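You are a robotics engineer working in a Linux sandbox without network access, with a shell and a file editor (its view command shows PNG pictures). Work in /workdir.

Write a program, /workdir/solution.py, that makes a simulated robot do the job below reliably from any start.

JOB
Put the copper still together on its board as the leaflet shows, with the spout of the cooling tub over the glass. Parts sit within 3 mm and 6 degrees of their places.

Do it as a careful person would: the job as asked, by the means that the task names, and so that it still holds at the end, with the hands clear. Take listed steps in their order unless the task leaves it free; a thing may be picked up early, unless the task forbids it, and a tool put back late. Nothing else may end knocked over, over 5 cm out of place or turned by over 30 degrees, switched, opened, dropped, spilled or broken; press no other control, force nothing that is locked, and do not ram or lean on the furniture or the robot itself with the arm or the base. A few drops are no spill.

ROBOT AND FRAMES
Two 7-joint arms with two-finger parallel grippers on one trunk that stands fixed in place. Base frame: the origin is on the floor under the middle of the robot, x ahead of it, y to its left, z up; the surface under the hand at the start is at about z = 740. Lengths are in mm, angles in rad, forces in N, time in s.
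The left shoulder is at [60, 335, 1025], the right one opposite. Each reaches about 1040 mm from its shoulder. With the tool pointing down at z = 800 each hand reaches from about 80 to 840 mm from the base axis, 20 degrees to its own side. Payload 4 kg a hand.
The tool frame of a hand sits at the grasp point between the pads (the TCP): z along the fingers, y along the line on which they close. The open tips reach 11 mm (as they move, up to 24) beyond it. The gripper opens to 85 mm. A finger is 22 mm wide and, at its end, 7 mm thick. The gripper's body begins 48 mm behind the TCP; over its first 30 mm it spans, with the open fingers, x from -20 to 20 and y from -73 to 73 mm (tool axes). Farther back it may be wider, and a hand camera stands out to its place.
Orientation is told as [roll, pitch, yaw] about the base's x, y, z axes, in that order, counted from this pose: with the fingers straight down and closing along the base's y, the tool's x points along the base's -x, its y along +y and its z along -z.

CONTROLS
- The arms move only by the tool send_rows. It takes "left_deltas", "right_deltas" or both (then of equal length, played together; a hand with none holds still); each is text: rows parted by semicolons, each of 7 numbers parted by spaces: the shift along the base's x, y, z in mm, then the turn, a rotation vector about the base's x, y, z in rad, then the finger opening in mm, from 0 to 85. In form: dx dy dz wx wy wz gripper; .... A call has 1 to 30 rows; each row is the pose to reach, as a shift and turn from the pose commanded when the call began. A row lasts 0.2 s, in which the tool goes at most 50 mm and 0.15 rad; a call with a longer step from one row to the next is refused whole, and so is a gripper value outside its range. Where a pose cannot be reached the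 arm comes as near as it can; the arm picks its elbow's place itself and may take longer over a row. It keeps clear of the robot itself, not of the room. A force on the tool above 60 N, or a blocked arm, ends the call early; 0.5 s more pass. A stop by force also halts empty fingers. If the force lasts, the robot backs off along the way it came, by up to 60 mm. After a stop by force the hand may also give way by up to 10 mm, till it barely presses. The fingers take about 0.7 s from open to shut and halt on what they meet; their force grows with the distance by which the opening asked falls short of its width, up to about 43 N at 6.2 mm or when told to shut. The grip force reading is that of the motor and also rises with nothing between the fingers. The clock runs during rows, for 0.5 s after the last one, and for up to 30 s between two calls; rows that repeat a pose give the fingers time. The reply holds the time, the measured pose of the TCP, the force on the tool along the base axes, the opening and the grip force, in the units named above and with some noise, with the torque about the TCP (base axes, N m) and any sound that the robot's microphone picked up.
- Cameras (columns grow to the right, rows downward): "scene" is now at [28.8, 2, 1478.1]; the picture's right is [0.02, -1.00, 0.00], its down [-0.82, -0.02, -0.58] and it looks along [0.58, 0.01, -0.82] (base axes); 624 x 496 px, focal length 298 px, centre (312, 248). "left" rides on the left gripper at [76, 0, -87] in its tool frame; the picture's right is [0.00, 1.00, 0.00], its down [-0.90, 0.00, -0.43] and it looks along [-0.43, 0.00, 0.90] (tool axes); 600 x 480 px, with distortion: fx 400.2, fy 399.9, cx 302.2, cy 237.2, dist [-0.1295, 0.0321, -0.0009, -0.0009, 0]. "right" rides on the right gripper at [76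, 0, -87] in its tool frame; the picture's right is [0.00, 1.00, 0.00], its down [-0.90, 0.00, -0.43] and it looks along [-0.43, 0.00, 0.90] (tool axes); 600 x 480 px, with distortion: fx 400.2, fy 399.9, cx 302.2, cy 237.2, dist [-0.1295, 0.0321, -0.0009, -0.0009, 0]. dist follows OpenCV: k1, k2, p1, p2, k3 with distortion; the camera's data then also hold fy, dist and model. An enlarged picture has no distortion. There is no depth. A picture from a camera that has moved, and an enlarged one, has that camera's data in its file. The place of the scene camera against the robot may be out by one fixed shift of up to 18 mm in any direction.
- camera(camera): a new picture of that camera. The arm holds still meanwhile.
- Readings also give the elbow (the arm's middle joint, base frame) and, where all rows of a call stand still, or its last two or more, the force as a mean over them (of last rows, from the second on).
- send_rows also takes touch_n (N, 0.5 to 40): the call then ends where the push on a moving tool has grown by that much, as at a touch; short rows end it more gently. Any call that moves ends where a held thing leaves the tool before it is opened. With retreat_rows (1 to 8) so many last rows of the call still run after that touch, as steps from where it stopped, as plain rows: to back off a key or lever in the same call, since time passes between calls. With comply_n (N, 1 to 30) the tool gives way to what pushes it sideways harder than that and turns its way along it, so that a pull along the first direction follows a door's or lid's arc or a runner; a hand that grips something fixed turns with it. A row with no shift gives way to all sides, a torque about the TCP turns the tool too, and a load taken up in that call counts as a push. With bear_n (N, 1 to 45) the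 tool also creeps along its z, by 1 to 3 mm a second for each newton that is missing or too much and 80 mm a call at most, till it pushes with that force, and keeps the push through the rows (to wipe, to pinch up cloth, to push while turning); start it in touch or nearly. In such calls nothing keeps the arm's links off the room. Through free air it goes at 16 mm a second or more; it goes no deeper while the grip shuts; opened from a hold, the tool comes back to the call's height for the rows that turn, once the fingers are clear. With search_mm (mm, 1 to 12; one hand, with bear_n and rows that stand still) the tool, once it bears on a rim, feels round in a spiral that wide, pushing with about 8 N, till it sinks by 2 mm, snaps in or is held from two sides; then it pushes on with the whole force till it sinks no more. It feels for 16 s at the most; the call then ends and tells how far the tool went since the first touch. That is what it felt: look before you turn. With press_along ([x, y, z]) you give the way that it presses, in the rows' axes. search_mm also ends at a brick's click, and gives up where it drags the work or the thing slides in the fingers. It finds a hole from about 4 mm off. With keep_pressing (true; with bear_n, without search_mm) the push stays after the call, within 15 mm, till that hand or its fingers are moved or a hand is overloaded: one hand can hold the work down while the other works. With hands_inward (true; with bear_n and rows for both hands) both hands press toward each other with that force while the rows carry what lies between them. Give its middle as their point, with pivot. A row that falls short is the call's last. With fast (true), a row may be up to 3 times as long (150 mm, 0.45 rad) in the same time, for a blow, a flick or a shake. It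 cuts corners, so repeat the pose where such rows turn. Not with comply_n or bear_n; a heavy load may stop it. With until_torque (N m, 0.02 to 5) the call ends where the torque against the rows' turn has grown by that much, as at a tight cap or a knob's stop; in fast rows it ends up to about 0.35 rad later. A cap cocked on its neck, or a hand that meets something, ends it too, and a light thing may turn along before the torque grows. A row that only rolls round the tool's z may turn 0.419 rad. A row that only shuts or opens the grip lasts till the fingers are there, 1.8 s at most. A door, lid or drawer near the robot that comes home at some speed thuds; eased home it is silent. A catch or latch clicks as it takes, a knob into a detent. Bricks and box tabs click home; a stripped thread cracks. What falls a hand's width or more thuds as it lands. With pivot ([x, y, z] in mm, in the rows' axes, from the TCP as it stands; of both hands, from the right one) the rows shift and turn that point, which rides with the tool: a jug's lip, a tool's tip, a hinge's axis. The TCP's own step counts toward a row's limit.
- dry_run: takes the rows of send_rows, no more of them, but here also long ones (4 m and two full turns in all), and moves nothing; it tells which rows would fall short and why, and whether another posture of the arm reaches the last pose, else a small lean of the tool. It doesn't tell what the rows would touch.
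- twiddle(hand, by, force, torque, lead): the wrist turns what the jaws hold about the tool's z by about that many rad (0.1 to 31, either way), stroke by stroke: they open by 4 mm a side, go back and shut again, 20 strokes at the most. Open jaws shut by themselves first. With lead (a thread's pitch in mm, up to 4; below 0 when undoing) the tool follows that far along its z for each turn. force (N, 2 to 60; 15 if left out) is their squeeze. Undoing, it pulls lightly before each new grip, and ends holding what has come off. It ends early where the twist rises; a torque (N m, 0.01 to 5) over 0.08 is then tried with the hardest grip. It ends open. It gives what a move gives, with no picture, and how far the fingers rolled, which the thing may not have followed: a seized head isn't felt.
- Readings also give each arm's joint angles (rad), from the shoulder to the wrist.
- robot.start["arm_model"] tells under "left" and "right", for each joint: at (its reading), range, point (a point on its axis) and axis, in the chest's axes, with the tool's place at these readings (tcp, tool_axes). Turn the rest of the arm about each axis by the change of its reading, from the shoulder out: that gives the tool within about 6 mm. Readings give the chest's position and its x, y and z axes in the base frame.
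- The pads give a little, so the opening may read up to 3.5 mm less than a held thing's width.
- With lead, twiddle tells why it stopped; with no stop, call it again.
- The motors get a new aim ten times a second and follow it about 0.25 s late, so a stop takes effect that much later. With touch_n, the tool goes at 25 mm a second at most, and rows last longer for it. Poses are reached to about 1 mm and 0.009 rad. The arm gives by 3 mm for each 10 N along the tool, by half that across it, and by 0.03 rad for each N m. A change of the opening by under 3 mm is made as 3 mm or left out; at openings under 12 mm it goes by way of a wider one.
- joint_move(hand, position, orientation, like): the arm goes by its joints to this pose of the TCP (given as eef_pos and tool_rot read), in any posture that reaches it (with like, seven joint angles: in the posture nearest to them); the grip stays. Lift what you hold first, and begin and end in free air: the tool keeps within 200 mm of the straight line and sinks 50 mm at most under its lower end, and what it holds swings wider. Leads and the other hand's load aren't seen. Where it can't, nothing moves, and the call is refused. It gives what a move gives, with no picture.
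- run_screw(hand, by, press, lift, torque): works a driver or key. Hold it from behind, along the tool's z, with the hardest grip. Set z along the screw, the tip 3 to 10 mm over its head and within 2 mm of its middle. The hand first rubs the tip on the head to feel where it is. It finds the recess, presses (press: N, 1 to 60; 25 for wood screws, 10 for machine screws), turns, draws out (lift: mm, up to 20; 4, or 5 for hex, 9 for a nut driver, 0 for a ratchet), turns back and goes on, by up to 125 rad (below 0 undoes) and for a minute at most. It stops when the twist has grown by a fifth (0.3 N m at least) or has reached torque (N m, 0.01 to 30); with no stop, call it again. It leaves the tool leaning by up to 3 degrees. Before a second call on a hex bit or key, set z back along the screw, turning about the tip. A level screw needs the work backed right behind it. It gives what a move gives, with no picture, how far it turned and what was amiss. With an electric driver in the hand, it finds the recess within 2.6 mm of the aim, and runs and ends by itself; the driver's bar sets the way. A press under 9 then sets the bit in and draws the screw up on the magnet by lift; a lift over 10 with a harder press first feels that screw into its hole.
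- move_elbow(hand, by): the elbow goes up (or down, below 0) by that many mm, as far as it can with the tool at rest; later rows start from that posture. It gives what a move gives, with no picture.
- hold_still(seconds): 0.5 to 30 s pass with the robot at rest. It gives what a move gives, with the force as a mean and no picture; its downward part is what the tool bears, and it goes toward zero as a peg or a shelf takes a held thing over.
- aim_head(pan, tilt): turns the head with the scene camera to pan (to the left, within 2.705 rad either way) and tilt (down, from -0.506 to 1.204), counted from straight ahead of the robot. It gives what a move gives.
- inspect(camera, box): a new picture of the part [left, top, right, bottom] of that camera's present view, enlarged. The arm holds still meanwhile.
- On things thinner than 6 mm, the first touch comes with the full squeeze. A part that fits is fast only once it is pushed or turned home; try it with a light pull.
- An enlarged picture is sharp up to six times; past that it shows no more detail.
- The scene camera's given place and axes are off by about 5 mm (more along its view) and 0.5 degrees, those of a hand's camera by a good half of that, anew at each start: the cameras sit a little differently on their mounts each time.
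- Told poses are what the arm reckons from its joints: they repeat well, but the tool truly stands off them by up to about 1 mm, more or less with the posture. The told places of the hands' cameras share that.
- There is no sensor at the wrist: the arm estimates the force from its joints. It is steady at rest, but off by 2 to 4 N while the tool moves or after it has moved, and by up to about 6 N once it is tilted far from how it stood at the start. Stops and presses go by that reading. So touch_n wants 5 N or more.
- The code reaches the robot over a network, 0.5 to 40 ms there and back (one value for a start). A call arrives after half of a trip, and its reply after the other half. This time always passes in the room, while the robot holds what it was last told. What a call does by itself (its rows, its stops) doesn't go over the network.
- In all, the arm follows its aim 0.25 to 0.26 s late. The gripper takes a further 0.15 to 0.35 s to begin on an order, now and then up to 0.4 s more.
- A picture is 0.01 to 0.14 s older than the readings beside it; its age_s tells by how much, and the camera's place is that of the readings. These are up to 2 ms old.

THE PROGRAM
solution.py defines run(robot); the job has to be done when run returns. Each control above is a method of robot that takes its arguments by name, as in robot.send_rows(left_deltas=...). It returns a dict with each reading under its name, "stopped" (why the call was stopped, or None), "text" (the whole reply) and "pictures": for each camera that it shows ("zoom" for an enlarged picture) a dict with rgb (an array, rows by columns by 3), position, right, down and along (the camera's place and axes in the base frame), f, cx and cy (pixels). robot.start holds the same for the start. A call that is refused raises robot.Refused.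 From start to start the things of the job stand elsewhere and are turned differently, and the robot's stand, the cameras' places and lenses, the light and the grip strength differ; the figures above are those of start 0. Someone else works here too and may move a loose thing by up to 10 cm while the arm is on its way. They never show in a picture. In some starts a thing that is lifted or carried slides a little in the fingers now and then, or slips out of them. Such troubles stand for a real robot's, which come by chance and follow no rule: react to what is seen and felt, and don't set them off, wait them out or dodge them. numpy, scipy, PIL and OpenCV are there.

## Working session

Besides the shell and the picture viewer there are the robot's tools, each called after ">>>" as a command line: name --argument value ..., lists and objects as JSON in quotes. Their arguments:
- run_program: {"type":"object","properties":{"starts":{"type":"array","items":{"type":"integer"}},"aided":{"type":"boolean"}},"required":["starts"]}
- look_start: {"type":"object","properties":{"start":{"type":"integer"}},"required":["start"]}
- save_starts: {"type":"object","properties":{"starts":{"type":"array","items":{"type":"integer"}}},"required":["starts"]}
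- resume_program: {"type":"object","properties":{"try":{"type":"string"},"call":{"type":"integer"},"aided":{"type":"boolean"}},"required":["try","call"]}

Start 0 reads:
time: 0.0
left_eef_pos: [529.3, 122.4, 1015.7]
left_tool_rot: [0.0, 0.0, 0.0]
left_wrist_force: [0.0, 0.0, 0.0]
left_ft_torque: [0.0, 0.0, 0.0]
left_gripper_width: 85.3
left_gripper_force: 0.1
left_joint angles: [0.077, 0.586, -0.616, 1.257, 0.33, 1.398, 2.475]
left_elbow: [290.0, 318.9, 1377.1]
right_eef_pos: [565.7, -383.3, 1007.1]
right_tool_rot: [0.0, 0.0, 0.0]
right_wrist_force: [0.0, 0.0, 0.0]
right_ft_torque: [0.0, 0.0, 0.0]
right_gripper_width: 85.3
right_gripper_force: 0.1
right_joint angles: [0.393, 0.607, 0.901, 1.335, -0.469, 1.417, -2.655]
right_elbow: [289.0, -243.0, 1367.0]
chest position: [-0.1, 0.2, 1024.8]
chest axes: [[1.0, 0.0004, 0.0], [-0.0004, 1.0, 0.0], [0.0, 0.0, 1.0]]
head pan, tilt: [0.023, 0.955]
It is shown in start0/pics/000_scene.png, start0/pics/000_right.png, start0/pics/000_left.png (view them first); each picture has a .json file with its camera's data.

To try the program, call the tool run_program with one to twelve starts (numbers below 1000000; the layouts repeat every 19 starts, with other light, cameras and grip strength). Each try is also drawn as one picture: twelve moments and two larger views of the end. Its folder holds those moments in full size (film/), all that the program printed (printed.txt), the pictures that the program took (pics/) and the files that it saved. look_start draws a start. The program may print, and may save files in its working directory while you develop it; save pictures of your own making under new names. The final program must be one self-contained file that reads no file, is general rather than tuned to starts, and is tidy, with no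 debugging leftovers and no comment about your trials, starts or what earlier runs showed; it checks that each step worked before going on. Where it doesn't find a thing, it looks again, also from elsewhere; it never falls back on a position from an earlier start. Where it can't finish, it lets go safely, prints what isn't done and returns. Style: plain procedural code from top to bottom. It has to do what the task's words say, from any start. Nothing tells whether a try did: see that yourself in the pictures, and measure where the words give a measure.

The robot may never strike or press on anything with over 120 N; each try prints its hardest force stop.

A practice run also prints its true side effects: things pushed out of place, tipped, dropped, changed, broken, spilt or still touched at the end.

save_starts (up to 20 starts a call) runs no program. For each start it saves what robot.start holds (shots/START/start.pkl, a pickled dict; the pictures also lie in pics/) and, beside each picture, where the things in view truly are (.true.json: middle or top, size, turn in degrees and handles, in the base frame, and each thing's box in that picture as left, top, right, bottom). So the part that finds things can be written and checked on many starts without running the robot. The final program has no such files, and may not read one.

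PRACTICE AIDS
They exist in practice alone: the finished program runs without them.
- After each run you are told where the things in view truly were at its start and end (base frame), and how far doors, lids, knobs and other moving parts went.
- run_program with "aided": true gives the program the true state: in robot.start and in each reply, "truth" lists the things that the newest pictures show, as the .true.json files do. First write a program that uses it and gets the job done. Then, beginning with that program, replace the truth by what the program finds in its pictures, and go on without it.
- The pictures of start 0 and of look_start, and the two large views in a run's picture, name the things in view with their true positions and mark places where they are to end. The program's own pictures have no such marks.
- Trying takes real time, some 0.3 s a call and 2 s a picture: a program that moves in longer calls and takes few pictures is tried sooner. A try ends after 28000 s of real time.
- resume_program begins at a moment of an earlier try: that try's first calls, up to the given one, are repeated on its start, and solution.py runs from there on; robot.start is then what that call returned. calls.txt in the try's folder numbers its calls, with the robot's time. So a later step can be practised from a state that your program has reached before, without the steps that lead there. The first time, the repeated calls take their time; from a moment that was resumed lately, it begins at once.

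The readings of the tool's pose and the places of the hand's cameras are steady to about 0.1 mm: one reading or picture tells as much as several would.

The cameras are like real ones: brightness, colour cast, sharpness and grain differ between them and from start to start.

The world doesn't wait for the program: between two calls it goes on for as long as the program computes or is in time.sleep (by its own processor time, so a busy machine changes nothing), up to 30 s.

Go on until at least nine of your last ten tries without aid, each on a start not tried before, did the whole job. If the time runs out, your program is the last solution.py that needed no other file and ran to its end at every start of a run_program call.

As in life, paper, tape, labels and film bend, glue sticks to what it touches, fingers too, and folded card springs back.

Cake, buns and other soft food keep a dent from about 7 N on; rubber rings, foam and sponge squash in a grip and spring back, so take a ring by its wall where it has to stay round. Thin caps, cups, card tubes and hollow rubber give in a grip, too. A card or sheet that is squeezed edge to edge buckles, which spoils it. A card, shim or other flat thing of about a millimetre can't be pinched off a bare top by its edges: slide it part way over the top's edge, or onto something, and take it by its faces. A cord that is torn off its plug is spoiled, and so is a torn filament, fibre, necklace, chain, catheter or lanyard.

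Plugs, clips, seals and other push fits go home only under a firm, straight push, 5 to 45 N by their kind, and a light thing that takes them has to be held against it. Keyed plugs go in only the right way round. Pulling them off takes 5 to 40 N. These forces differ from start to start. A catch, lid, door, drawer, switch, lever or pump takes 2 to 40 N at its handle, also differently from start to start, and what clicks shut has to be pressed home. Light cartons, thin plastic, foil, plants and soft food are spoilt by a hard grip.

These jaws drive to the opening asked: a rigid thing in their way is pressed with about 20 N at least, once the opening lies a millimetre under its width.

```bash
cd /workdir; ls -laR . | head -50; cat start0/pics/*.json; nproc; free -g; python3 -V
```

```text
.:
total 16
drwxr-xr-x  4 agent agent 4096 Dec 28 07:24 .
drwxr-xr-x 22 root  root  4096 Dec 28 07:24 ..
drwxr-xr-x  2 agent agent 4096 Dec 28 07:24 pics
drwxr-xr-x  3 agent agent 4096 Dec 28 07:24 start0

./pics:
total 8
drwxr-xr-x 2 agent agent 4096 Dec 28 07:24 .
drwxr-xr-x 4 agent agent 4096 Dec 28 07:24 ..

./start0:
total 12
drwxr-xr-x 3 agent agent 4096 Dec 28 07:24 .
drwxr-xr-x 4 agent agent 4096 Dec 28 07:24 ..
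drwxr-xr-x 2 agent agent 4096 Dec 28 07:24 pics

./start0/pics:
total 1092
drwxr-xr-x 2 agent agent   4096 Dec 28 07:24 .
drwxr-xr-x 3 agent agent   4096 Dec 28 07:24 ..
-rw-r--r-- 1 agent agent    270 Jan  1  1970 000_left.json
-rw-r--r-- 1 agent agent 311068 Jan  1  1970 000_left.png
-rw-r--r-- 1 agent agent    270 Jan  1  1970 000_right.json
-rw-r--r-- 1 agent agent 277871 Jan  1  1970 000_right.png
-rw-r--r-- 1 agent agent    193 Jan  1  1970 000_scene.json
-rw-r--r-- 1 agent agent 507671 Jan  1  1970 000_scene.png
{"position": [452.7, 122.7, 1103.1], "right": [-0.0003, 1.0, 0.0006], "down": [0.9021, 0.0, 0.4316], "along": [0.4316, 0.0006, -0.9021], "f": 400.2, "cx": 302.2, "cy": 237.2, "fy": 399.9, "dist": [-0.1295, 0.0321, -0.0009, -0.0009, 0], "model": "radial", "age_s": 0.022}{"position": [489.9, -383.7, 1094.5], "right": [-0.0009, 1.0, -0.0], "down": [0.902, 0.0009, 0.4317], "along": [0.4317, 0.0004, -0.902], "f": 400.2, "cx": 302.2, "cy": 237.2, "fy": 399.9, "dist": [-0.1295, 0.0321, -0.0009, -0.0009, 0], "model": "radial", "age_s": 0.036}{"position": [28.8, 2.0, 1478.1], "right": [0.0235, -0.9997, 0.0], "down": [-0.8162, -0.0192, -0.5774], "along": [0.5773, 0.0136, -0.8164], "f": 298.2, "cx": 312.0, "cy": 248.0, "age_s": 0.044}2
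               total        used        free      shared  buff/cache   available
Mem:               3           0           3           0           0           3
Swap:              0           0           0
Python 3.13.15
```

View /workdir/start0/pics/000_scene.png

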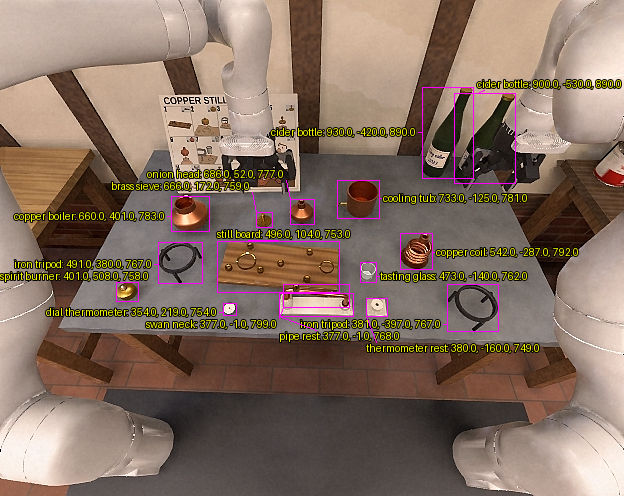

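View /workdir/start0/pics/000_right.png

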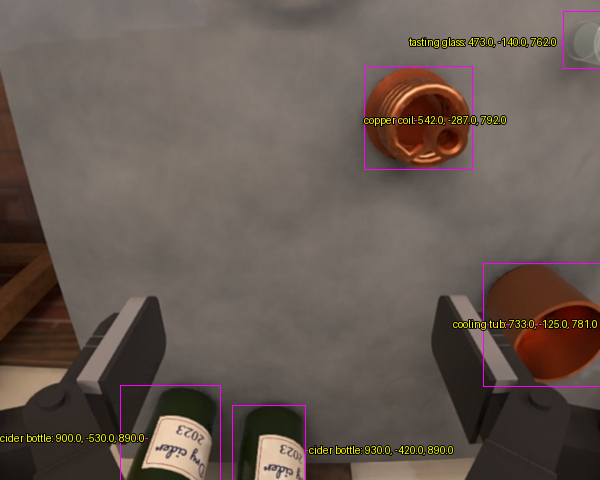

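View /workdir/start0/pics/000_left.png

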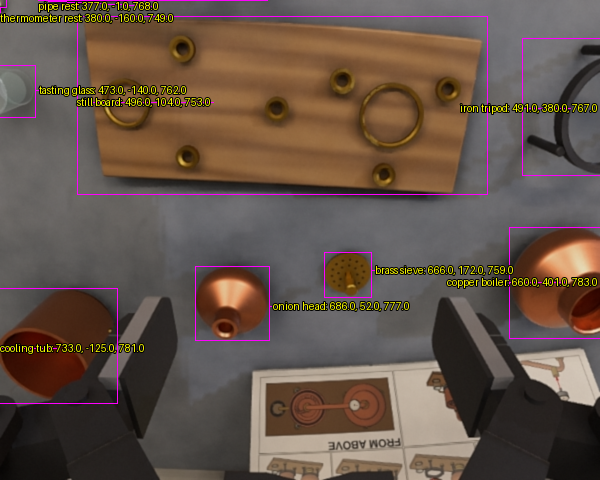

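>>> save_starts --starts '[0,1,2,3,4,5,6,7,8,9,10,11,12,13,14,15,16,17,18]'

```text
shots/0: start.pkl, pics/000_scene.true.json, pics/000_right.true.json, pics/000_left.true.json
shots/1: start.pkl, pics/000_scene.true.json, pics/000_right.true.json, pics/000_left.true.json
shots/2: start.pkl, pics/000_scene.true.json, pics/000_right.true.json, pics/000_left.true.json
shots/3: start.pkl, pics/000_scene.true.json, pics/000_right.true.json, pics/000_left.true.json
shots/4: start.pkl, pics/000_scene.true.json, pics/000_right.true.json, pics/000_left.true.json
shots/5: start.pkl, pics/000_scene.true.json, pics/000_right.true.json, pics/000_left.true.json
shots/6: start.pkl, pics/000_scene.true.json, pics/000_right.true.json, pics/000_left.true.json
shots/7: start.pkl, pics/000_scene.true.json, pics/000_right.true.json, pics/000_left.true.json
shots/8: start.pkl, pics/000_scene.true.json, pics/000_right.true.json, pics/000_left.true.json
shots/9: start.pkl, pics/000_scene.true.json, pics/000_right.true.json, pics/000_left.true.json
shots/10: start.pkl, pics/000_scene.true.json, pics/000_right.true.json, pics/000_left.true.json
shots/11: start.pkl, pics/000_scene.true.json, pics/000_right.true.json, pics/000_left.true.json
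shots/12: start.pkl, pics/000_scene.true.json, pics/000_right.true.json, pics/000_left.true.json
shots/13: start.pkl, pics/000_scene.true.json, pics/000_right.true.json, pics/000_left.true.json
shots/14: start.pkl, pics/000_scene.true.json, pics/000_right.true.json, pics/000_left.true.json
shots/15: start.pkl, pics/000_scene.true.json, pics/000_right.true.json, pics/000_left.true.json
shots/16: start.pkl, pics/000_scene.true.json, pics/000_right.true.json, pics/000_left.true.json
shots/17: start.pkl, pics/000_scene.true.json, pics/000_right.true.json, pics/000_left.true.json
shots/18: start.pkl, pics/000_scene.true.json, pics/000_right.true.json, pics/000_left.true.json
```

```bash
cd /workdir; ls -R shots | head -30; for f in shots/0/pics/*.true.json; do echo $f; cat $f; echo; done; python3 -c "
import pickle
d=pickle.load(open('shots/0/start.pkl','rb'))
for k,v in d.items():
    if k=='pictures':
        for c,p in v.items(): print(c,{a:(b.shape if a=='rgb' else b) for a,b in p.items()})
    else: print(k,v)
"; pip list 2>/dev/null
```

```text
shots:
0
1
10
11
12
13
14
15
16
17
18
2
3
4
5
6
7
8
9

shots/0:
pics
start.pkl

shots/0/pics:
000_left.json
000_left.png
000_left.true.json
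000_right.json
shots/0/pics/000_left.true.json
{"time_s": 0.0, "things": [{"name": "still board", "centre": [496.0, 104.0, 753.0], "size": [330.0, 136.0, 26.0], "yaw": -93.0, "tilt": 0, "foot_top_z": [740.0, 766.0], "box": [77, 16, 487, 194]}, {"name": "spirit burner", "centre": [401.0, 508.0, 758.0], "size": [46.0, 46.0, 36.0], "yaw": 161.0, "tilt": 0, "foot_top_z": [740.0, 776.0]}, {"name": "iron tripod", "centre": [491.0, 380.0, 767.0], "size": [106.0, 99.0, 54.0], "yaw": -53.0, "tilt": 0, "foot_top_z": [740.0, 794.0], "box": [522, 38, 619, 175]}, {"name": "iron tripod", "centre": [381.0, -397.0, 767.0], "size": [106.0, 99.0, 54.0], "yaw": 60.0, "tilt": 0, "foot_top_z": [740.0, 794.0]}, {"name": "copper boiler", "centre": [660.0, 401.0, 783.0], "size": [112.0, 112.0, 86.0], "yaw": -79.0, "tilt": 0, "foot_top_z": [740.0, 826.0], "box": [509, 227, 620, 338]}, {"name": "brass sieve", "centre": [666.0, 172.0, 759.0], "size": [49.0, 49.0, 38.0], "yaw": -4.0, "tilt": 0, "foot_top_z": [740.0, 778.0], "box": [324, 252, 371, 297]}, {"name": "onion head", "centre": [686.0, 52.0, 777.0], "size": [75.0, 75.0, 74.0], "yaw": 86.0, "tilt": 0, "foot_top_z": [740.0, 814.0], "box": [195, 266, 269, 340]}, {"name": "tasting glass", "centre": [473.0, -140.0, 762.0], "size": [40.0, 40.0, 44.0], "yaw": 116.0, "tilt": 0, "foot_top_z": [740.0, 784.0], "box": [-14, 65, 35, 117]}, {"name": "cooling tub", "centre": [733.0, -125.0, 781.0], "size": [125.0, 98.0, 82.0], "yaw": 87.0, "tilt": 0, "foot_top_z": [740.0, 822.0], "box": [-5, 288, 117, 403]}, {"name": "copper coil", "centre": [542.0, -287.0, 792.0], "size": [81.0, 81.0, 104.0], "yaw": -63.0, "tilt": 0, "foot_top_z": [740.0, 844.0]}, {"name": "swan neck", "centre": [377.0, -1.0, 799.0], "size": [169.0, 19.0, 101.0], "yaw": -89.0, "tilt": 0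, "foot_top_z": [748.0, 849.0]}, {"name": "dial thermometer", "centre": [354.0, 219.0, 754.0], "size": [30.0, 30.0, 28.0], "yaw": 68.0, "tilt": 0, "foot_top_z": [740.0, 768.0]}, {"name": "pipe rest", "centre": [377.0, -1.0, 768.0], "size": [190.0, 48.0, 56.0], "yaw": -89.0, "tilt": 0, "foot_top_z": [740.0, 795.0], "box": [38, -24, 267, 0]}, {"name": "thermometer rest", "centre": [380.0, -160.0, 749.0], "size": [50.0, 50.0, 19.0], "yaw": -90.0, "tilt": 0, "foot_top_z": [740.0, 759.0], "box": [-8, -10, 6, 7]}, {"name": "cider bottle", "centre": [900.0, -530.0, 890.0], "size": [80.0, 80.0, 300.0], "yaw": -129.0, "tilt": 0, "foot_top_z": [740.0, 1040.0]}, {"name": "cider bottle", "centre": [930.0, -420.0, 890.0], "size": [80.0, 80.0, 300.0], "yaw": -133.0, "tilt": 0, "foot_top_z": [740.0, 1040.0]}]}
shots/0/pics/000_right.true.json
{"time_s": 0.0, "things": [{"name": "still board", "centre": [496.0, 104.0, 753.0], "size": [330.0, 136.0, 26.0], "yaw": -93.0, "tilt": 0, "foot_top_z": [740.0, 766.0]}, {"name": "spirit burner", "centre": [401.0, 508.0, 758.0], "size": [46.0, 46.0, 36.0], "yaw": 161.0, "tilt": 0, "foot_top_z": [740.0, 776.0]}, {"name": "iron tripod", "centre": [491.0, 380.0, 767.0], "size": [106.0, 99.0, 54.0], "yaw": -53.0, "tilt": 0, "foot_top_z": [740.0, 794.0]}, {"name": "iron tripod", "centre": [381.0, -397.0, 767.0], "size": [106.0, 99.0, 54.0], "yaw": 60.0, "tilt": 0, "foot_top_z": [740.0, 794.0]}, {"name": "copper boiler", "centre": [660.0, 401.0, 783.0], "size": [112.0, 112.0, 86.0], "yaw": -79.0, "tilt": 0, "foot_top_z": [740.0, 826.0]}, {"name": "brass sieve", "centre": [666.0, 172.0, 759.0], "size": [49.0, 49.0, 38.0], "yaw": -4.0, "tilt": 0, "foot_top_z": [740.0, 778.0]}, {"name": "onion head", "centre": [686.0, 52.0, 777.0], "size": [75.0, 75.0, 74.0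], "yaw": 86.0, "tilt": 0, "foot_top_z": [740.0, 814.0]}, {"name": "tasting glass", "centre": [473.0, -140.0, 762.0], "size": [40.0, 40.0, 44.0], "yaw": 116.0, "tilt": 0, "foot_top_z": [740.0, 784.0], "box": [563, 11, 614, 68]}, {"name": "cooling tub", "centre": [733.0, -125.0, 781.0], "size": [125.0, 98.0, 82.0], "yaw": 87.0, "tilt": 0, "foot_top_z": [740.0, 822.0], "box": [483, 263, 612, 386]}, {"name": "copper coil", "centre": [542.0, -287.0, 792.0], "size": [81.0, 81.0, 104.0], "yaw": -63.0, "tilt": 0, "foot_top_z": [740.0, 844.0], "box": [364, 66, 472, 169]}, {"name": "swan neck", "centre": [377.0, -1.0, 799.0], "size": [169.0, 19.0, 101.0], "yaw": -89.0, "tilt": 0, "foot_top_z": [748.0, 849.0]}, {"name": "dial thermometer", "centre": [354.0, 219.0, 754.0], "size": [30.0, 30.0, 28.0], "yaw": 68.0, "tilt": 0, "foot_top_z": [740.0, 768.0]}, {"name": "pipe rest", "centre": [377.0, -1.0, 768.0], "size": [190.0, 48.0, 56.0], "yaw": -89.0, "tilt": 0, "foot_top_z": [740.0, 795.0]}, {"name": "thermometer rest", "centre": [380.0, -160.0, 749.0], "size": [50.0, 50.0, 19.0], "yaw": -90.0, "tilt": 0, "foot_top_z": [740.0, 759.0]}, {"name": "cider bottle", "centre": [900.0, -530.0, 890.0], "size": [80.0, 80.0, 300.0], "yaw": -129.0, "tilt": 0, "foot_top_z": [740.0, 1040.0], "box": [120, 385, 220, 496]}, {"name": "cider bottle", "centre": [930.0, -420.0, 890.0], "size": [80.0, 80.0, 300.0], "yaw": -133.0, "tilt": 0, "foot_top_z": [740.0, 1040.0], "box": [232, 405, 305, 496]}]}
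shots/0/pics/000_scene.true.json
{"time_s": 0.0, "things": [{"name": "still board", "centre": [496.0, 104.0, 753.0], "size": [330.0, 136.0, 26.0], "yaw": -93.0, "tilt": 0, "foot_top_z": [740.0, 766.0], "box": [217, 241, 339, 292]}, {"name": "spirit burner", "centre": [401.0, 508.0, 758.0], "size": [46.0, 46.0, 36.0], "yaw": 161.0, "tilt": 0, "foot_top_z": [740.0, 776.0], "box": [116, 282, 138, 301]}, {"name": "iron tripod", "centre": [491.0, 380.0, 767.0], "size": [106.0, 99.0, 54.0], "yaw": -53.0, "tilt": 0, "foot_top_z": [740.0, 794.0], "box": [158, 242, 202, 283]}, {"name": "iron tripod", "centre": [381.0, -397.0, 767.0], "size": [106.0, 99.0, 54.0], "yaw": 60.0, "tilt": 0, "foot_top_z": [740.0, 794.0], "box": [447, 284, 498, 331]}, {"name": "copper boiler", "centre": [660.0, 401.0, 783.0], "size": [112.0, 112.0, 86.0], "yaw": -79.0, "tilt": 0, "foot_top_z": [740.0, 826.0], "box": [171, 196, 209, 231]}, {"name": "brass sieve", "centre": [666.0, 172.0, 759.0], "size": [49.0, 49.0, 38.0], "yaw": -4.0, "tilt": 0, "foot_top_z": [740.0, 778.0], "box": [256, 212, 272, 227]}, {"name": "onion head", "centre": [686.0, 52.0, 777.0], "size": [75.0, 75.0, 74.0], "yaw": 86.0, "tilt": 0, "foot_top_z": [740.0, 814.0], "box": [290, 199, 314, 224]}, {"name": "tasting glass", "centre": [473.0, -140.0, 762.0], "size": [40.0, 40.0, 44.0], "yaw": 116.0, "tilt": 0, "foot_top_z": [740.0, 784.0], "box": [360, 262, 376, 282]}, {"name": "cooling tub", "centre": [733.0, -125.0, 781.0], "size": [125.0, 98.0, 82.0], "yaw": 87.0, "tilt": 0, "foot_top_z": [740.0, 822.0], "box": [337, 180, 379, 218]}, {"name": "copper coil", "centre": [542.0, -287.0, 792.0], "size": [81.0, 81.0, 104.0], "yaw": -63.0, "tilt": 0, "foot_top_z": [740.0, 844.0], "box": [400, 233, 432, 269]}, {"name": "swan neck", "centre":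 [377.0, -1.0, 799.0], "size": [169.0, 19.0, 101.0], "yaw": -89.0, "tilt": 0, "foot_top_z": [748.0, 849.0], "box": [283, 284, 349, 307]}, {"name": "dial thermometer", "centre": [354.0, 219.0, 754.0], "size": [30.0, 30.0, 28.0], "yaw": 68.0, "tilt": 0, "foot_top_z": [740.0, 768.0], "box": [223, 303, 236, 315]}, {"name": "pipe rest", "centre": [377.0, -1.0, 768.0], "size": [190.0, 48.0, 56.0], "yaw": -89.0, "tilt": 0, "foot_top_z": [740.0, 795.0], "box": [279, 293, 353, 316]}, {"name": "thermometer rest", "centre": [380.0, -160.0, 749.0], "size": [50.0, 50.0, 19.0], "yaw": -90.0, "tilt": 0, "foot_top_z": [740.0, 759.0], "box": [366, 298, 387, 316]}, {"name": "cider bottle", "centre": [900.0, -530.0, 890.0], "size": [80.0, 80.0, 300.0], "yaw": -129.0, "tilt": 0, "foot_top_z": [740.0, 1040.0], "box": [454, 93, 515, 183]}, {"name": "cider bottle", "centre": [930.0, -420.0, 890.0], "size": [80.0, 80.0, 300.0], "yaw": -133.0, "tilt": 0, "foot_top_z": [740.0, 1040.0], "box": [422, 87, 473, 178]}]}
stopped None
text time: 0.0
left_eef_pos: [529.3, 122.4, 1015.7]
left_tool_rot: [0.0, 0.0, 0.0]
left_wrist_force: [0.0, 0.0, 0.0]
left_ft_torque: [0.0, 0.0, 0.0]
left_gripper_width: 85.3
left_gripper_force: 0.1
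left_joint angles: [0.077, 0.586, -0.616, 1.257, 0.33, 1.398, 2.475]
left_elbow: [290.0, 318.9, 1377.1]
right_eef_pos: [565.7, -383.3, 1007.1]
right_tool_rot: [0.0, 0.0, 0.0]
right_wrist_force: [0.0, 0.0, 0.0]
right_ft_torque: [0.0, 0.0, 0.0]
right_gripper_width: 85.3
right_gripper_force: 0.1
right_joint angles: [0.393, 0.607, 0.901, 1.335, -0.469, 1.417, -2.655]
right_elbow: [289.0, -243.0, 1367.0]
chest position: [-0.1, 0.2, 1024.8]
chest axes: [[1.0, 0.0004, 0.0], [-0.0004, 1.0, 0.0], [0.0, 0.0, 1.0]]
head pan, tilt: [0.023, 0.955]
time 0.0
left_eef_pos [529.3, 122.4, 1015.7]
left_tool_rot [0.0, 0.0, 0.0]
left_wrist_force [0.0, 0.0, 0.0]
left_ft_torque [0.0, 0.0, 0.0]
left_gripper_width 85.3
left_gripper_force 0.1
left_joint angles [0.077, 0.586, -0.616, 1.257, 0.33, 1.398, 2.475]
left_elbow [290.0, 318.9, 1377.1]
right_eef_pos [565.7, -383.3, 1007.1]
right_tool_rot [0.0, 0.0, 0.0]
right_wrist_force [0.0, 0.0, 0.0]
right_ft_torque [0.0, 0.0, 0.0]
right_gripper_width 85.3
right_gripper_force 0.1
right_joint angles [0.393, 0.607, 0.901, 1.335, -0.469, 1.417, -2.655]
right_elbow [289.0, -243.0, 1367.0]
chest position [-0.1, 0.2, 1024.8]
chest axes [[1.0, 0.0004, 0.0], [-0.0004, 1.0, 0.0], [0.0, 0.0, 1.0]]
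head pan, tilt [0.023, 0.955]
scene {'position': array([  28.8,    2. , 1478.1]), 'right': array([ 0.0235, -0.9997,  0.    ]), 'down': array([-0.8162, -0.0192, -0.5774]), 'along': array([ 0.5773,  0.0136, -0.8164]), 'f': 298.2, 'cx': 312.0, 'cy': 248.0, 'age_s': 0.044, 'rgb': (496, 624, 3)}
right {'position': array([ 489.9, -383.7, 1094.5]), 'right': array([-9.e-04,  1.e+00, -0.e+00]), 'down': array([9.020e-01, 9.000e-04, 4.317e-01]), 'along': array([ 4.317e-01,  4.000e-04, -9.020e-01]), 'f': 400.2, 'cx': 302.2, 'cy': 237.2, 'fy': 399.9, 'dist': array([-0.1295,  0.0321, -0.0009, -0.0009,  0.    ]), 'model': 'radial', 'age_s': 0.036, 'rgb': (480, 600, 3)}
left {'position': array([ 452.7,  122.7, 1103.1]), 'right': array([-3.e-04,  1.e+00,  6.e-04]), 'down': array([0.9021, 0.    , 0.4316]), 'along': array([ 4.316e-01,  6.000e-04, -9.021e-01]), 'f': 400.2, 'cx': 302.2, 'cy': 237.2, 'fy': 399.9, 'dist': array([-0.1295,  0.0321, -0.0009, -0.0009,  0.    ]), 'model': 'radial', 'age_s': 0.022, 'rgb': (480, 600, 3)}
arm_model {'left': {'at': [0.07645, 0.58678, -0.6154, 1.25594, 0.33057, 1.39836, 2.47505], 'range': [[-3.05433, 3.05433], [-2.19911, 2.19911], [-3.05433, 3.05433], [0.03491, 2.53073], [-3.05433, 3.05433], [-2.04204, 2.04204], [-3.05433, 3.05433]], 'point': [[60.0, 330.0, -128.4], [60.4, 335.4, 0.0], [177.0, 332.8, 175.2], [289.7, 319.0, 352.4], [447.5, 186.9, 318.6], [529.4, 122.2, 300.4], [529.2, 122.1, 133.0]], 'axis': [[0.0, 0.0, -1.0], [0.0763, 0.9971, 0.0], [0.552, -0.0423, 0.8328], [0.5417, 0.7775, -0.3196], [0.7737, -0.6097, -0.172], [0.619, 0.7854, 0.0002], [-0.0002, 0.0004, -1.0]], 'slides': [False, False, False, False, False, False, False], 'tcp': [529.2, 122.2, -9.1], 'tool_axes': [[-1.0, 0.0009, 0.0002], [0.0009, 1.0, 0.0004], [-0.0002, 0.0004, -1.0]]}, 'right':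 {'at': [0.3934, 0.60755, 0.90094, 1.33448, -0.46984, 1.41791, -2.6543], 'range': [[-3.05433, 3.05433], [-2.19911, 2.19911], [-3.05433, 3.05433], [0.03491, 2.53073], [-3.05433, 3.05433], [-2.04204, 2.04204], [-3.05433, 3.05433]], 'point': [[60.0, -330.0, -128.4], [62.1, -335.0, 0.0], [175.4, -294.8, 172.7], [288.6, -243.6, 342.6], [472.9, -334.8, 308.0], [565.5, -383.7, 291.9], [565.6, -383.5, 124.4]], 'axis': [[0.0, 0.0, 1.0], [-0.3833, 0.9236, 0.0], [-0.5272, -0.2188, -0.8211], [0.3565, 0.8202, -0.4475], [-0.8733, 0.4628, 0.1524], [0.4682, 0.8836, 0.0], [0.0, -0.0001, 1.0]], 'slides': [False, False, False, False, False, False, False], 'tcp': [565.6, -383.5, -17.6], 'tool_axes': [[-1.0, 0.0001, 0.0], [0.0001, 1.0, 0.0001], [0.0, 0.0001, -1.0]]}}
```

```bash
cd /workdir; python3 -c "
import numpy, scipy, cv2, PIL; print(numpy.__version__, scipy.__version__, cv2.__version__, PIL.__version__)
import importlib
for m in ['torch','sklearn','skimage','matplotlib','numba','jax','mujoco']:
    try: importlib.import_module(m); print(m,'ok')
    except Exception as e: print(m,'no')
"; which gcc g++ cc
python3 - <<'E'
import json,pickle
from PIL import Image
for s in range(19):
    t=json.load(open(f'shots/{s}/pics/000_scene.true.json'))['things']
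    d=pickle.load(open(f'shots/{s}/start.pkl','rb'))
    print(s,d['left_eef_pos'],d['right_eef_pos'],d['chest position'],d['head pan, tilt'], t[0]['foot_top_z'])
    print('   ',' | '.join(f"{x['name'].split()[-1][:5]} {x['centre'][0]:.0f},{x['centre'][1]:.0f},{x['yaw']:.0f}" for x in t))
for k,r in enumerate([range(0,6),range(6,12),range(12,19)]):
    W=Image.new('RGB',(624*3,330*3))
    for i,s in enumerate(r):
        W.paste(Image.open(f'shots/{s}/pics/000_scene.png').crop((0,60,624,390)),(624*(i%3),330*(i//3)))
    W.save(f'pics/scenes{k}.png')
E
```

```text
2.3.5 1.16.1 4.12.0 12.3.0
torch no
sklearn no
skimage no
matplotlib no
numba no
jax no
mujoco ok
0 [529.3, 122.4, 1015.7] [565.7, -383.3, 1007.1] [-0.1, 0.2, 1024.8] [0.023, 0.955] [740.0, 766.0]
    board 496,104,-93 | burne 401,508,161 | tripo 491,380,-53 | tripo 381,-397,60 | boile 660,401,-79 | sieve 666,172,-4 | head 686,52,86 | glass 473,-140,116 | tub 733,-125,87 | coil 542,-287,-63 | neck 377,-1,-89 | therm 354,219,68 | rest 377,-1,-89 | rest 380,-160,-90 | bottl 900,-530,-129 | bottl 930,-420,-133
1 [496.8, 220.4, 1006.9] [521.4, -245.3, 984.8] [0.1, -0.0, 1024.8] [0.005, 0.813] [740.0, 766.0]
    board 709,58,92 | burne 502,404,123 | tripo 443,261,173 | tripo 466,-272,21 | boile 646,509,-99 | sieve 572,35,-4 | head 559,214,-10 | glass 765,-262,-154 | tub 649,-427,-41 | coil 558,-101,86 | neck 433,57,-84 | therm 367,-40,-87 | rest 430,-110,-90 | rest 433,57,-84
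2 [449.8, 94.7, 1052.8] [483.2, -317.4, 1030.5] [0.0, 0.1, 1024.8] [-0.03, 1.038] [740.0, 766.0]
    board 398,-42,-88 | burne 253,379,116 | tripo 332,236,157 | tripo 290,-399,-97 | boile 470,412,129 | sieve 254,93,17 | head 509,238,14 | glass 607,-363,-131 | tub 468,-327,11 | coil 603,-81,121 | neck 256,-74,-90 | therm 393,-558,51 | rest 280,-210,-90 | rest 256,-74,-90 | leafl 695,343,-90 | bottl 830,-470,-133
3 [502.5, 206.2, 1035.7] [504.2, -202.9, 1054.9] [-0.1, -0.0, 1024.8] [0.033, 1.044] [740.0, 766.0]
    board 475,2,96 | burne 392,480,160 | tripo 381,310,-6 | tripo 320,-290,-175 | boile 563,412,88 | sieve 305,182,9 | head 580,255,69 | glass 436,-439,155 | tub 733,-332,171 | coil 659,-166,100 | neck 339,-1,-94 | therm 449,-320,12 | rest 330,-160,-90 | rest 339,-1,-94 | leafl 827,191,-96
4 [438.1, 139.2, 1070.9] [531.6, -331.3, 982.5] [0.2, -0.0, 1024.7] [0.143, 0.991] [740.0, 766.0]
    board 471,8,-88 | burne 322,420,-154 | tripo 368,283,-20 | tripo 398,-284,-162 | boile 467,425,88 | sieve 340,168,-160 | head 558,252,-73 | glass 547,-404,-103 | tub 742,-342,2 | coil 597,-238,-65 | neck 325,-7,-89 | therm 620,-112,-35 | rest 330,-160,-90 | rest 325,-7,-89 | bottl 880,-420,-133 | bottl 850,-530,-129
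5 [491.0, 231.7, 995.5] [494.5, -227.7, 1004.6] [-0.0, 0.1, 1024.6] [0.194, 1.04] [740.0, 766.0]
    board 472,80,-89 | burne 329,342,4 | tripo 297,508,-148 | tripo 422,-235,-127 | boile 603,409,173 | sieve 349,268,-121 | head 619,188,-54 | glass 303,-184,153 | tub 627,-327,-147 | coil 621,-146,-60 | neck 314,79,-97 | therm 590,47,-78 | rest 314,79,-97 | rest 330,-60,-90 | leafl 826,339,-96 | bottl 880,-320,-133
6 [449.1, 97.7, 1032.6] [549.9, -404.0, 999.2] [-0.0, -0.0, 1024.8] [-0.133, 1.044] [740.0, 766.0]
    board 415,-51,-90 | burne 496,435,-151 | tripo 324,286,-125 | tripo 283,-396,143 | boile 496,231,167 | sieve 264,121,70 | head 553,42,-90 | glass 316,-533,83 | tub 451,-402,-103 | coil 604,-129,90 | neck 270,-27,-95 | therm 299,-289,-170 | bottl 830,-470,-133 | bottl 800,-580,-129 | rest 270,-27,-95 | leafl 761,197,-86
7 [457.1, 50.2, 1000.5] [492.1, -414.2, 1083.5] [0.2, -0.2, 1024.8] [-0.089, 0.969] [740.0, 766.0]
    board 449,-120,89 | burne 400,361,158 | tripo 372,240,-95 | tripo 407,-395,86 | boile 549,235,75 | sieve 454,119,-2 | head 602,1,83 | glass 443,-529,136 | tub 715,-420,137 | coil 610,-125,109 | neck 309,-20,-98 | therm 316,-363,34 | rest 309,-20,-98 | rest 330,-260,-90 | leafl 750,276,-94
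8 [375.2, 27.2, 1033.3] [479.6, -403.9, 1033.2] [-0.0, 0.1, 1024.7] [0.038, 1.03] [740.0, 766.0]
    board 453,2,-92 | burne 437,250,83 | tripo 311,324,-171 | tripo 351,-278,104 | boile 473,463,109 | sieve 592,50,-165 | head 613,-128,-74 | glass 416,-408,-7 | tub 607,-400,-156 | coil 576,-255,103 | neck 339,38,-90 | therm 430,-503,47 | rest 339,38,-90 | rest 330,-160,-90 | bottl 850,-530,-129 | bottl 880,-420,-133
9 [373.3, 46.2, 1039.6] [495.8, -383.5, 1044.8] [-0.0, -0.1, 1024.8] [-0.082, 1.037] [740.0, 766.0]
    board 415,-14,-90 | burne 340,441,-91 | tripo 369,235,10 | tripo 347,-473,77 | boile 535,361,-160 | sieve 358,351,64 | head 579,185,-100 | glass 300,-286,123 | tub 516,-536,-75 | coil 562,-169,-100 | neck 273,-49,-93 | therm 536,-266,-85 | rest 273,-49,-93 | bottl 830,-470,-133 | rest 280,-210,-90 | bottl 800,-580,-129
10 [477.9, 258.2, 1084.9] [535.0, -94.0, 1000.5] [-0.1, 0.0, 1024.7] [0.225, 1.019] [740.0, 766.0]
    board 448,132,-88 | burne 418,588,-101 | tripo 350,384,-156 | tripo 412,-185,152 | boile 552,566,-141 | sieve 376,506,-124 | head 595,308,112 | glass 513,-344,-61 | tub 571,-162,96 | coil 630,52,-175 | neck 307,127,-97 | therm 291,-239,-105 | rest 330,-60,-90 | rest 307,127,-97 | bottl 880,-320,-133 | leafl 800,420,-87
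11 [526.4, 136.3, 1028.7] [487.0, -241.7, 1021.1] [-0.1, 0.1, 1024.8] [-0.073, 0.988] [740.0, 766.0]
    board 412,-16,-89 | burne 342,413,75 | tripo 274,238,83 | tripo 419,-345,-88 | boile 450,400,180 | sieve 272,98,152 | head 548,81,-113 | glass 398,-571,-15 | tub 611,-366,-16 | coil 599,-88,-52 | neck 287,-55,-85 | therm 504,-290,167 | leafl 753,263,-91 | rest 280,-210,-90 | rest 287,-55,-85 | bottl 830,-470,-133
12 [511.3, 183.9, 992.3] [475.5, -265.1, 1034.4] [-0.1, -0.1, 1024.8] [0.127, 0.972] [740.0, 766.0]
    board 511,73,-94 | burne 630,300,81 | tripo 388,336,72 | tripo 493,-207,5 | boile 517,503,25 | sieve 665,201,-146 | head 662,55,9 | glass 477,-375,81 | tub 609,-383,83 | coil 639,-204,-6 | neck 348,36,-89 | therm 658,-50,26 | rest 348,36,-89 | rest 380,-110,-90 | leafl 865,278,-86
13 [419.2, 189.3, 1068.6] [509.1, -189.5, 1017.7] [0.1, -0.1, 1024.7] [0.253, 1.194] [740.0, 766.0]
    board 404,39,-88 | burne 433,401,-36 | tripo 305,344,2 | tripo 320,-241,-167 | boile 461,570,-37 | sieve 249,213,161 | head 585,158,-146 | glass 353,-371,43 | tub 542,-292,71 | coil 582,-115,142 | neck 277,67,-88 | therm 242,-111,-101 | rest 280,-110,-90 | rest 277,67,-88 | bottl 830,-370,-133 | bottl 800,-480,-129
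14 [453.9, 74.2, 1052.4] [487.7, -395.0, 1048.2] [0.1, 0.1, 1024.9] [-0.225, 1.026] [740.0, 766.0]
    board 430,-65,91 | burne 569,95,-64 | tripo 344,216,-105 | tripo 311,-412,136 | boile 444,376,-89 | sieve 230,163,14 | head 490,188,-71 | glass 513,-325,77 | tub 351,-606,78 | coil 642,-237,117 | neck 269,-53,-82 | therm 242,-193,-104 | rest 269,-53,-82 | rest 280,-260,-90 | leafl 755,238,-91 | bottl 830,-520,-133
15 [496.1, 220.7, 983.8] [481.6, -251.0, 1039.2] [0.1, -0.1, 1024.7] [0.147, 0.916] [740.0, 766.0]
    board 548,24,-172 | burne 497,599,-37 | tripo 413,381,108 | tripo 333,-229,43 | boile 604,465,-89 | sieve 324,254,-101 | head 619,300,129 | glass 448,-286,72 | tub 620,-369,72 | coil 644,-144,155 | neck 291,83,-90 | therm 543,187,-100 | rest 291,83,-90 | rest 330,-60,-90 | leafl 811,413,-96 | bottl 880,-320,-133
16 [374.1, -38.9, 984.7] [469.3, -521.2, 1028.5] [0.3, 0.0, 1024.8] [-0.119, 1.025] [740.0, 766.0]
    board 456,-124,-94 | burne 348,283,-10 | tripo 319,169,128 | tripo 387,-426,-116 | boile 546,343,-27 | sieve 490,133,-165 | head 622,-150,-145 | glass 583,-546,-117 | tub 577,-440,-175 | coil 625,-282,4 | neck 259,-38,-84 | therm 269,-341,-51 | rest 259,-38,-84 | rest 280,-260,-90 | bottl 800,-630,-129 | bottl 830,-520,-133
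17 [448.8, 306.4, 1069.9] [446.9, -108.9, 1044.0] [0.0, 0.1, 1024.8] [0.344, 1.072] [740.0, 766.0]
    board 427,153,-89 | burne 312,292,-167 | tripo 345,401,-179 | tripo 343,-164,0 | boile 345,557,167 | sieve 474,376,-62 | head 602,194,-89 | glass 352,-303,-169 | tub 582,-261,119 | coil 613,81,-168 | neck 283,150,-88 | therm 340,-63,-88 | rest 280,-10,-90 | leafl 660,515,-86 | rest 283,150,-88
18 [446.0, 114.6, 1080.9] [438.7, -320.7, 1088.6] [0.1, 0.1, 1024.7] [-0.056, 0.949] [740.0, 766.0]
    board 506,-36,-90 | burne 659,-62,-94 | tripo 517,226,157 | tripo 452,-441,-3 | boile 590,437,-68 | sieve 413,368,66 | head 660,164,35 | glass 348,-409,-96 | tub 602,-484,52 | coil 660,-286,-73 | neck 382,54,-92 | therm 546,-283,8 | rest 382,54,-92 | rest 380,-210,-90which: no gcc in (/usr/local/sbin:/usr/local/bin:/usr/sbin:/usr/bin:/sbin:/bin)
which: no g++ in (/usr/local/sbin:/usr/local/bin:/usr/sbin:/usr/bin:/sbin:/bin)
which: no cc in (/usr/local/sbin:/usr/local/bin:/usr/sbin:/usr/bin:/sbin:/bin)
```

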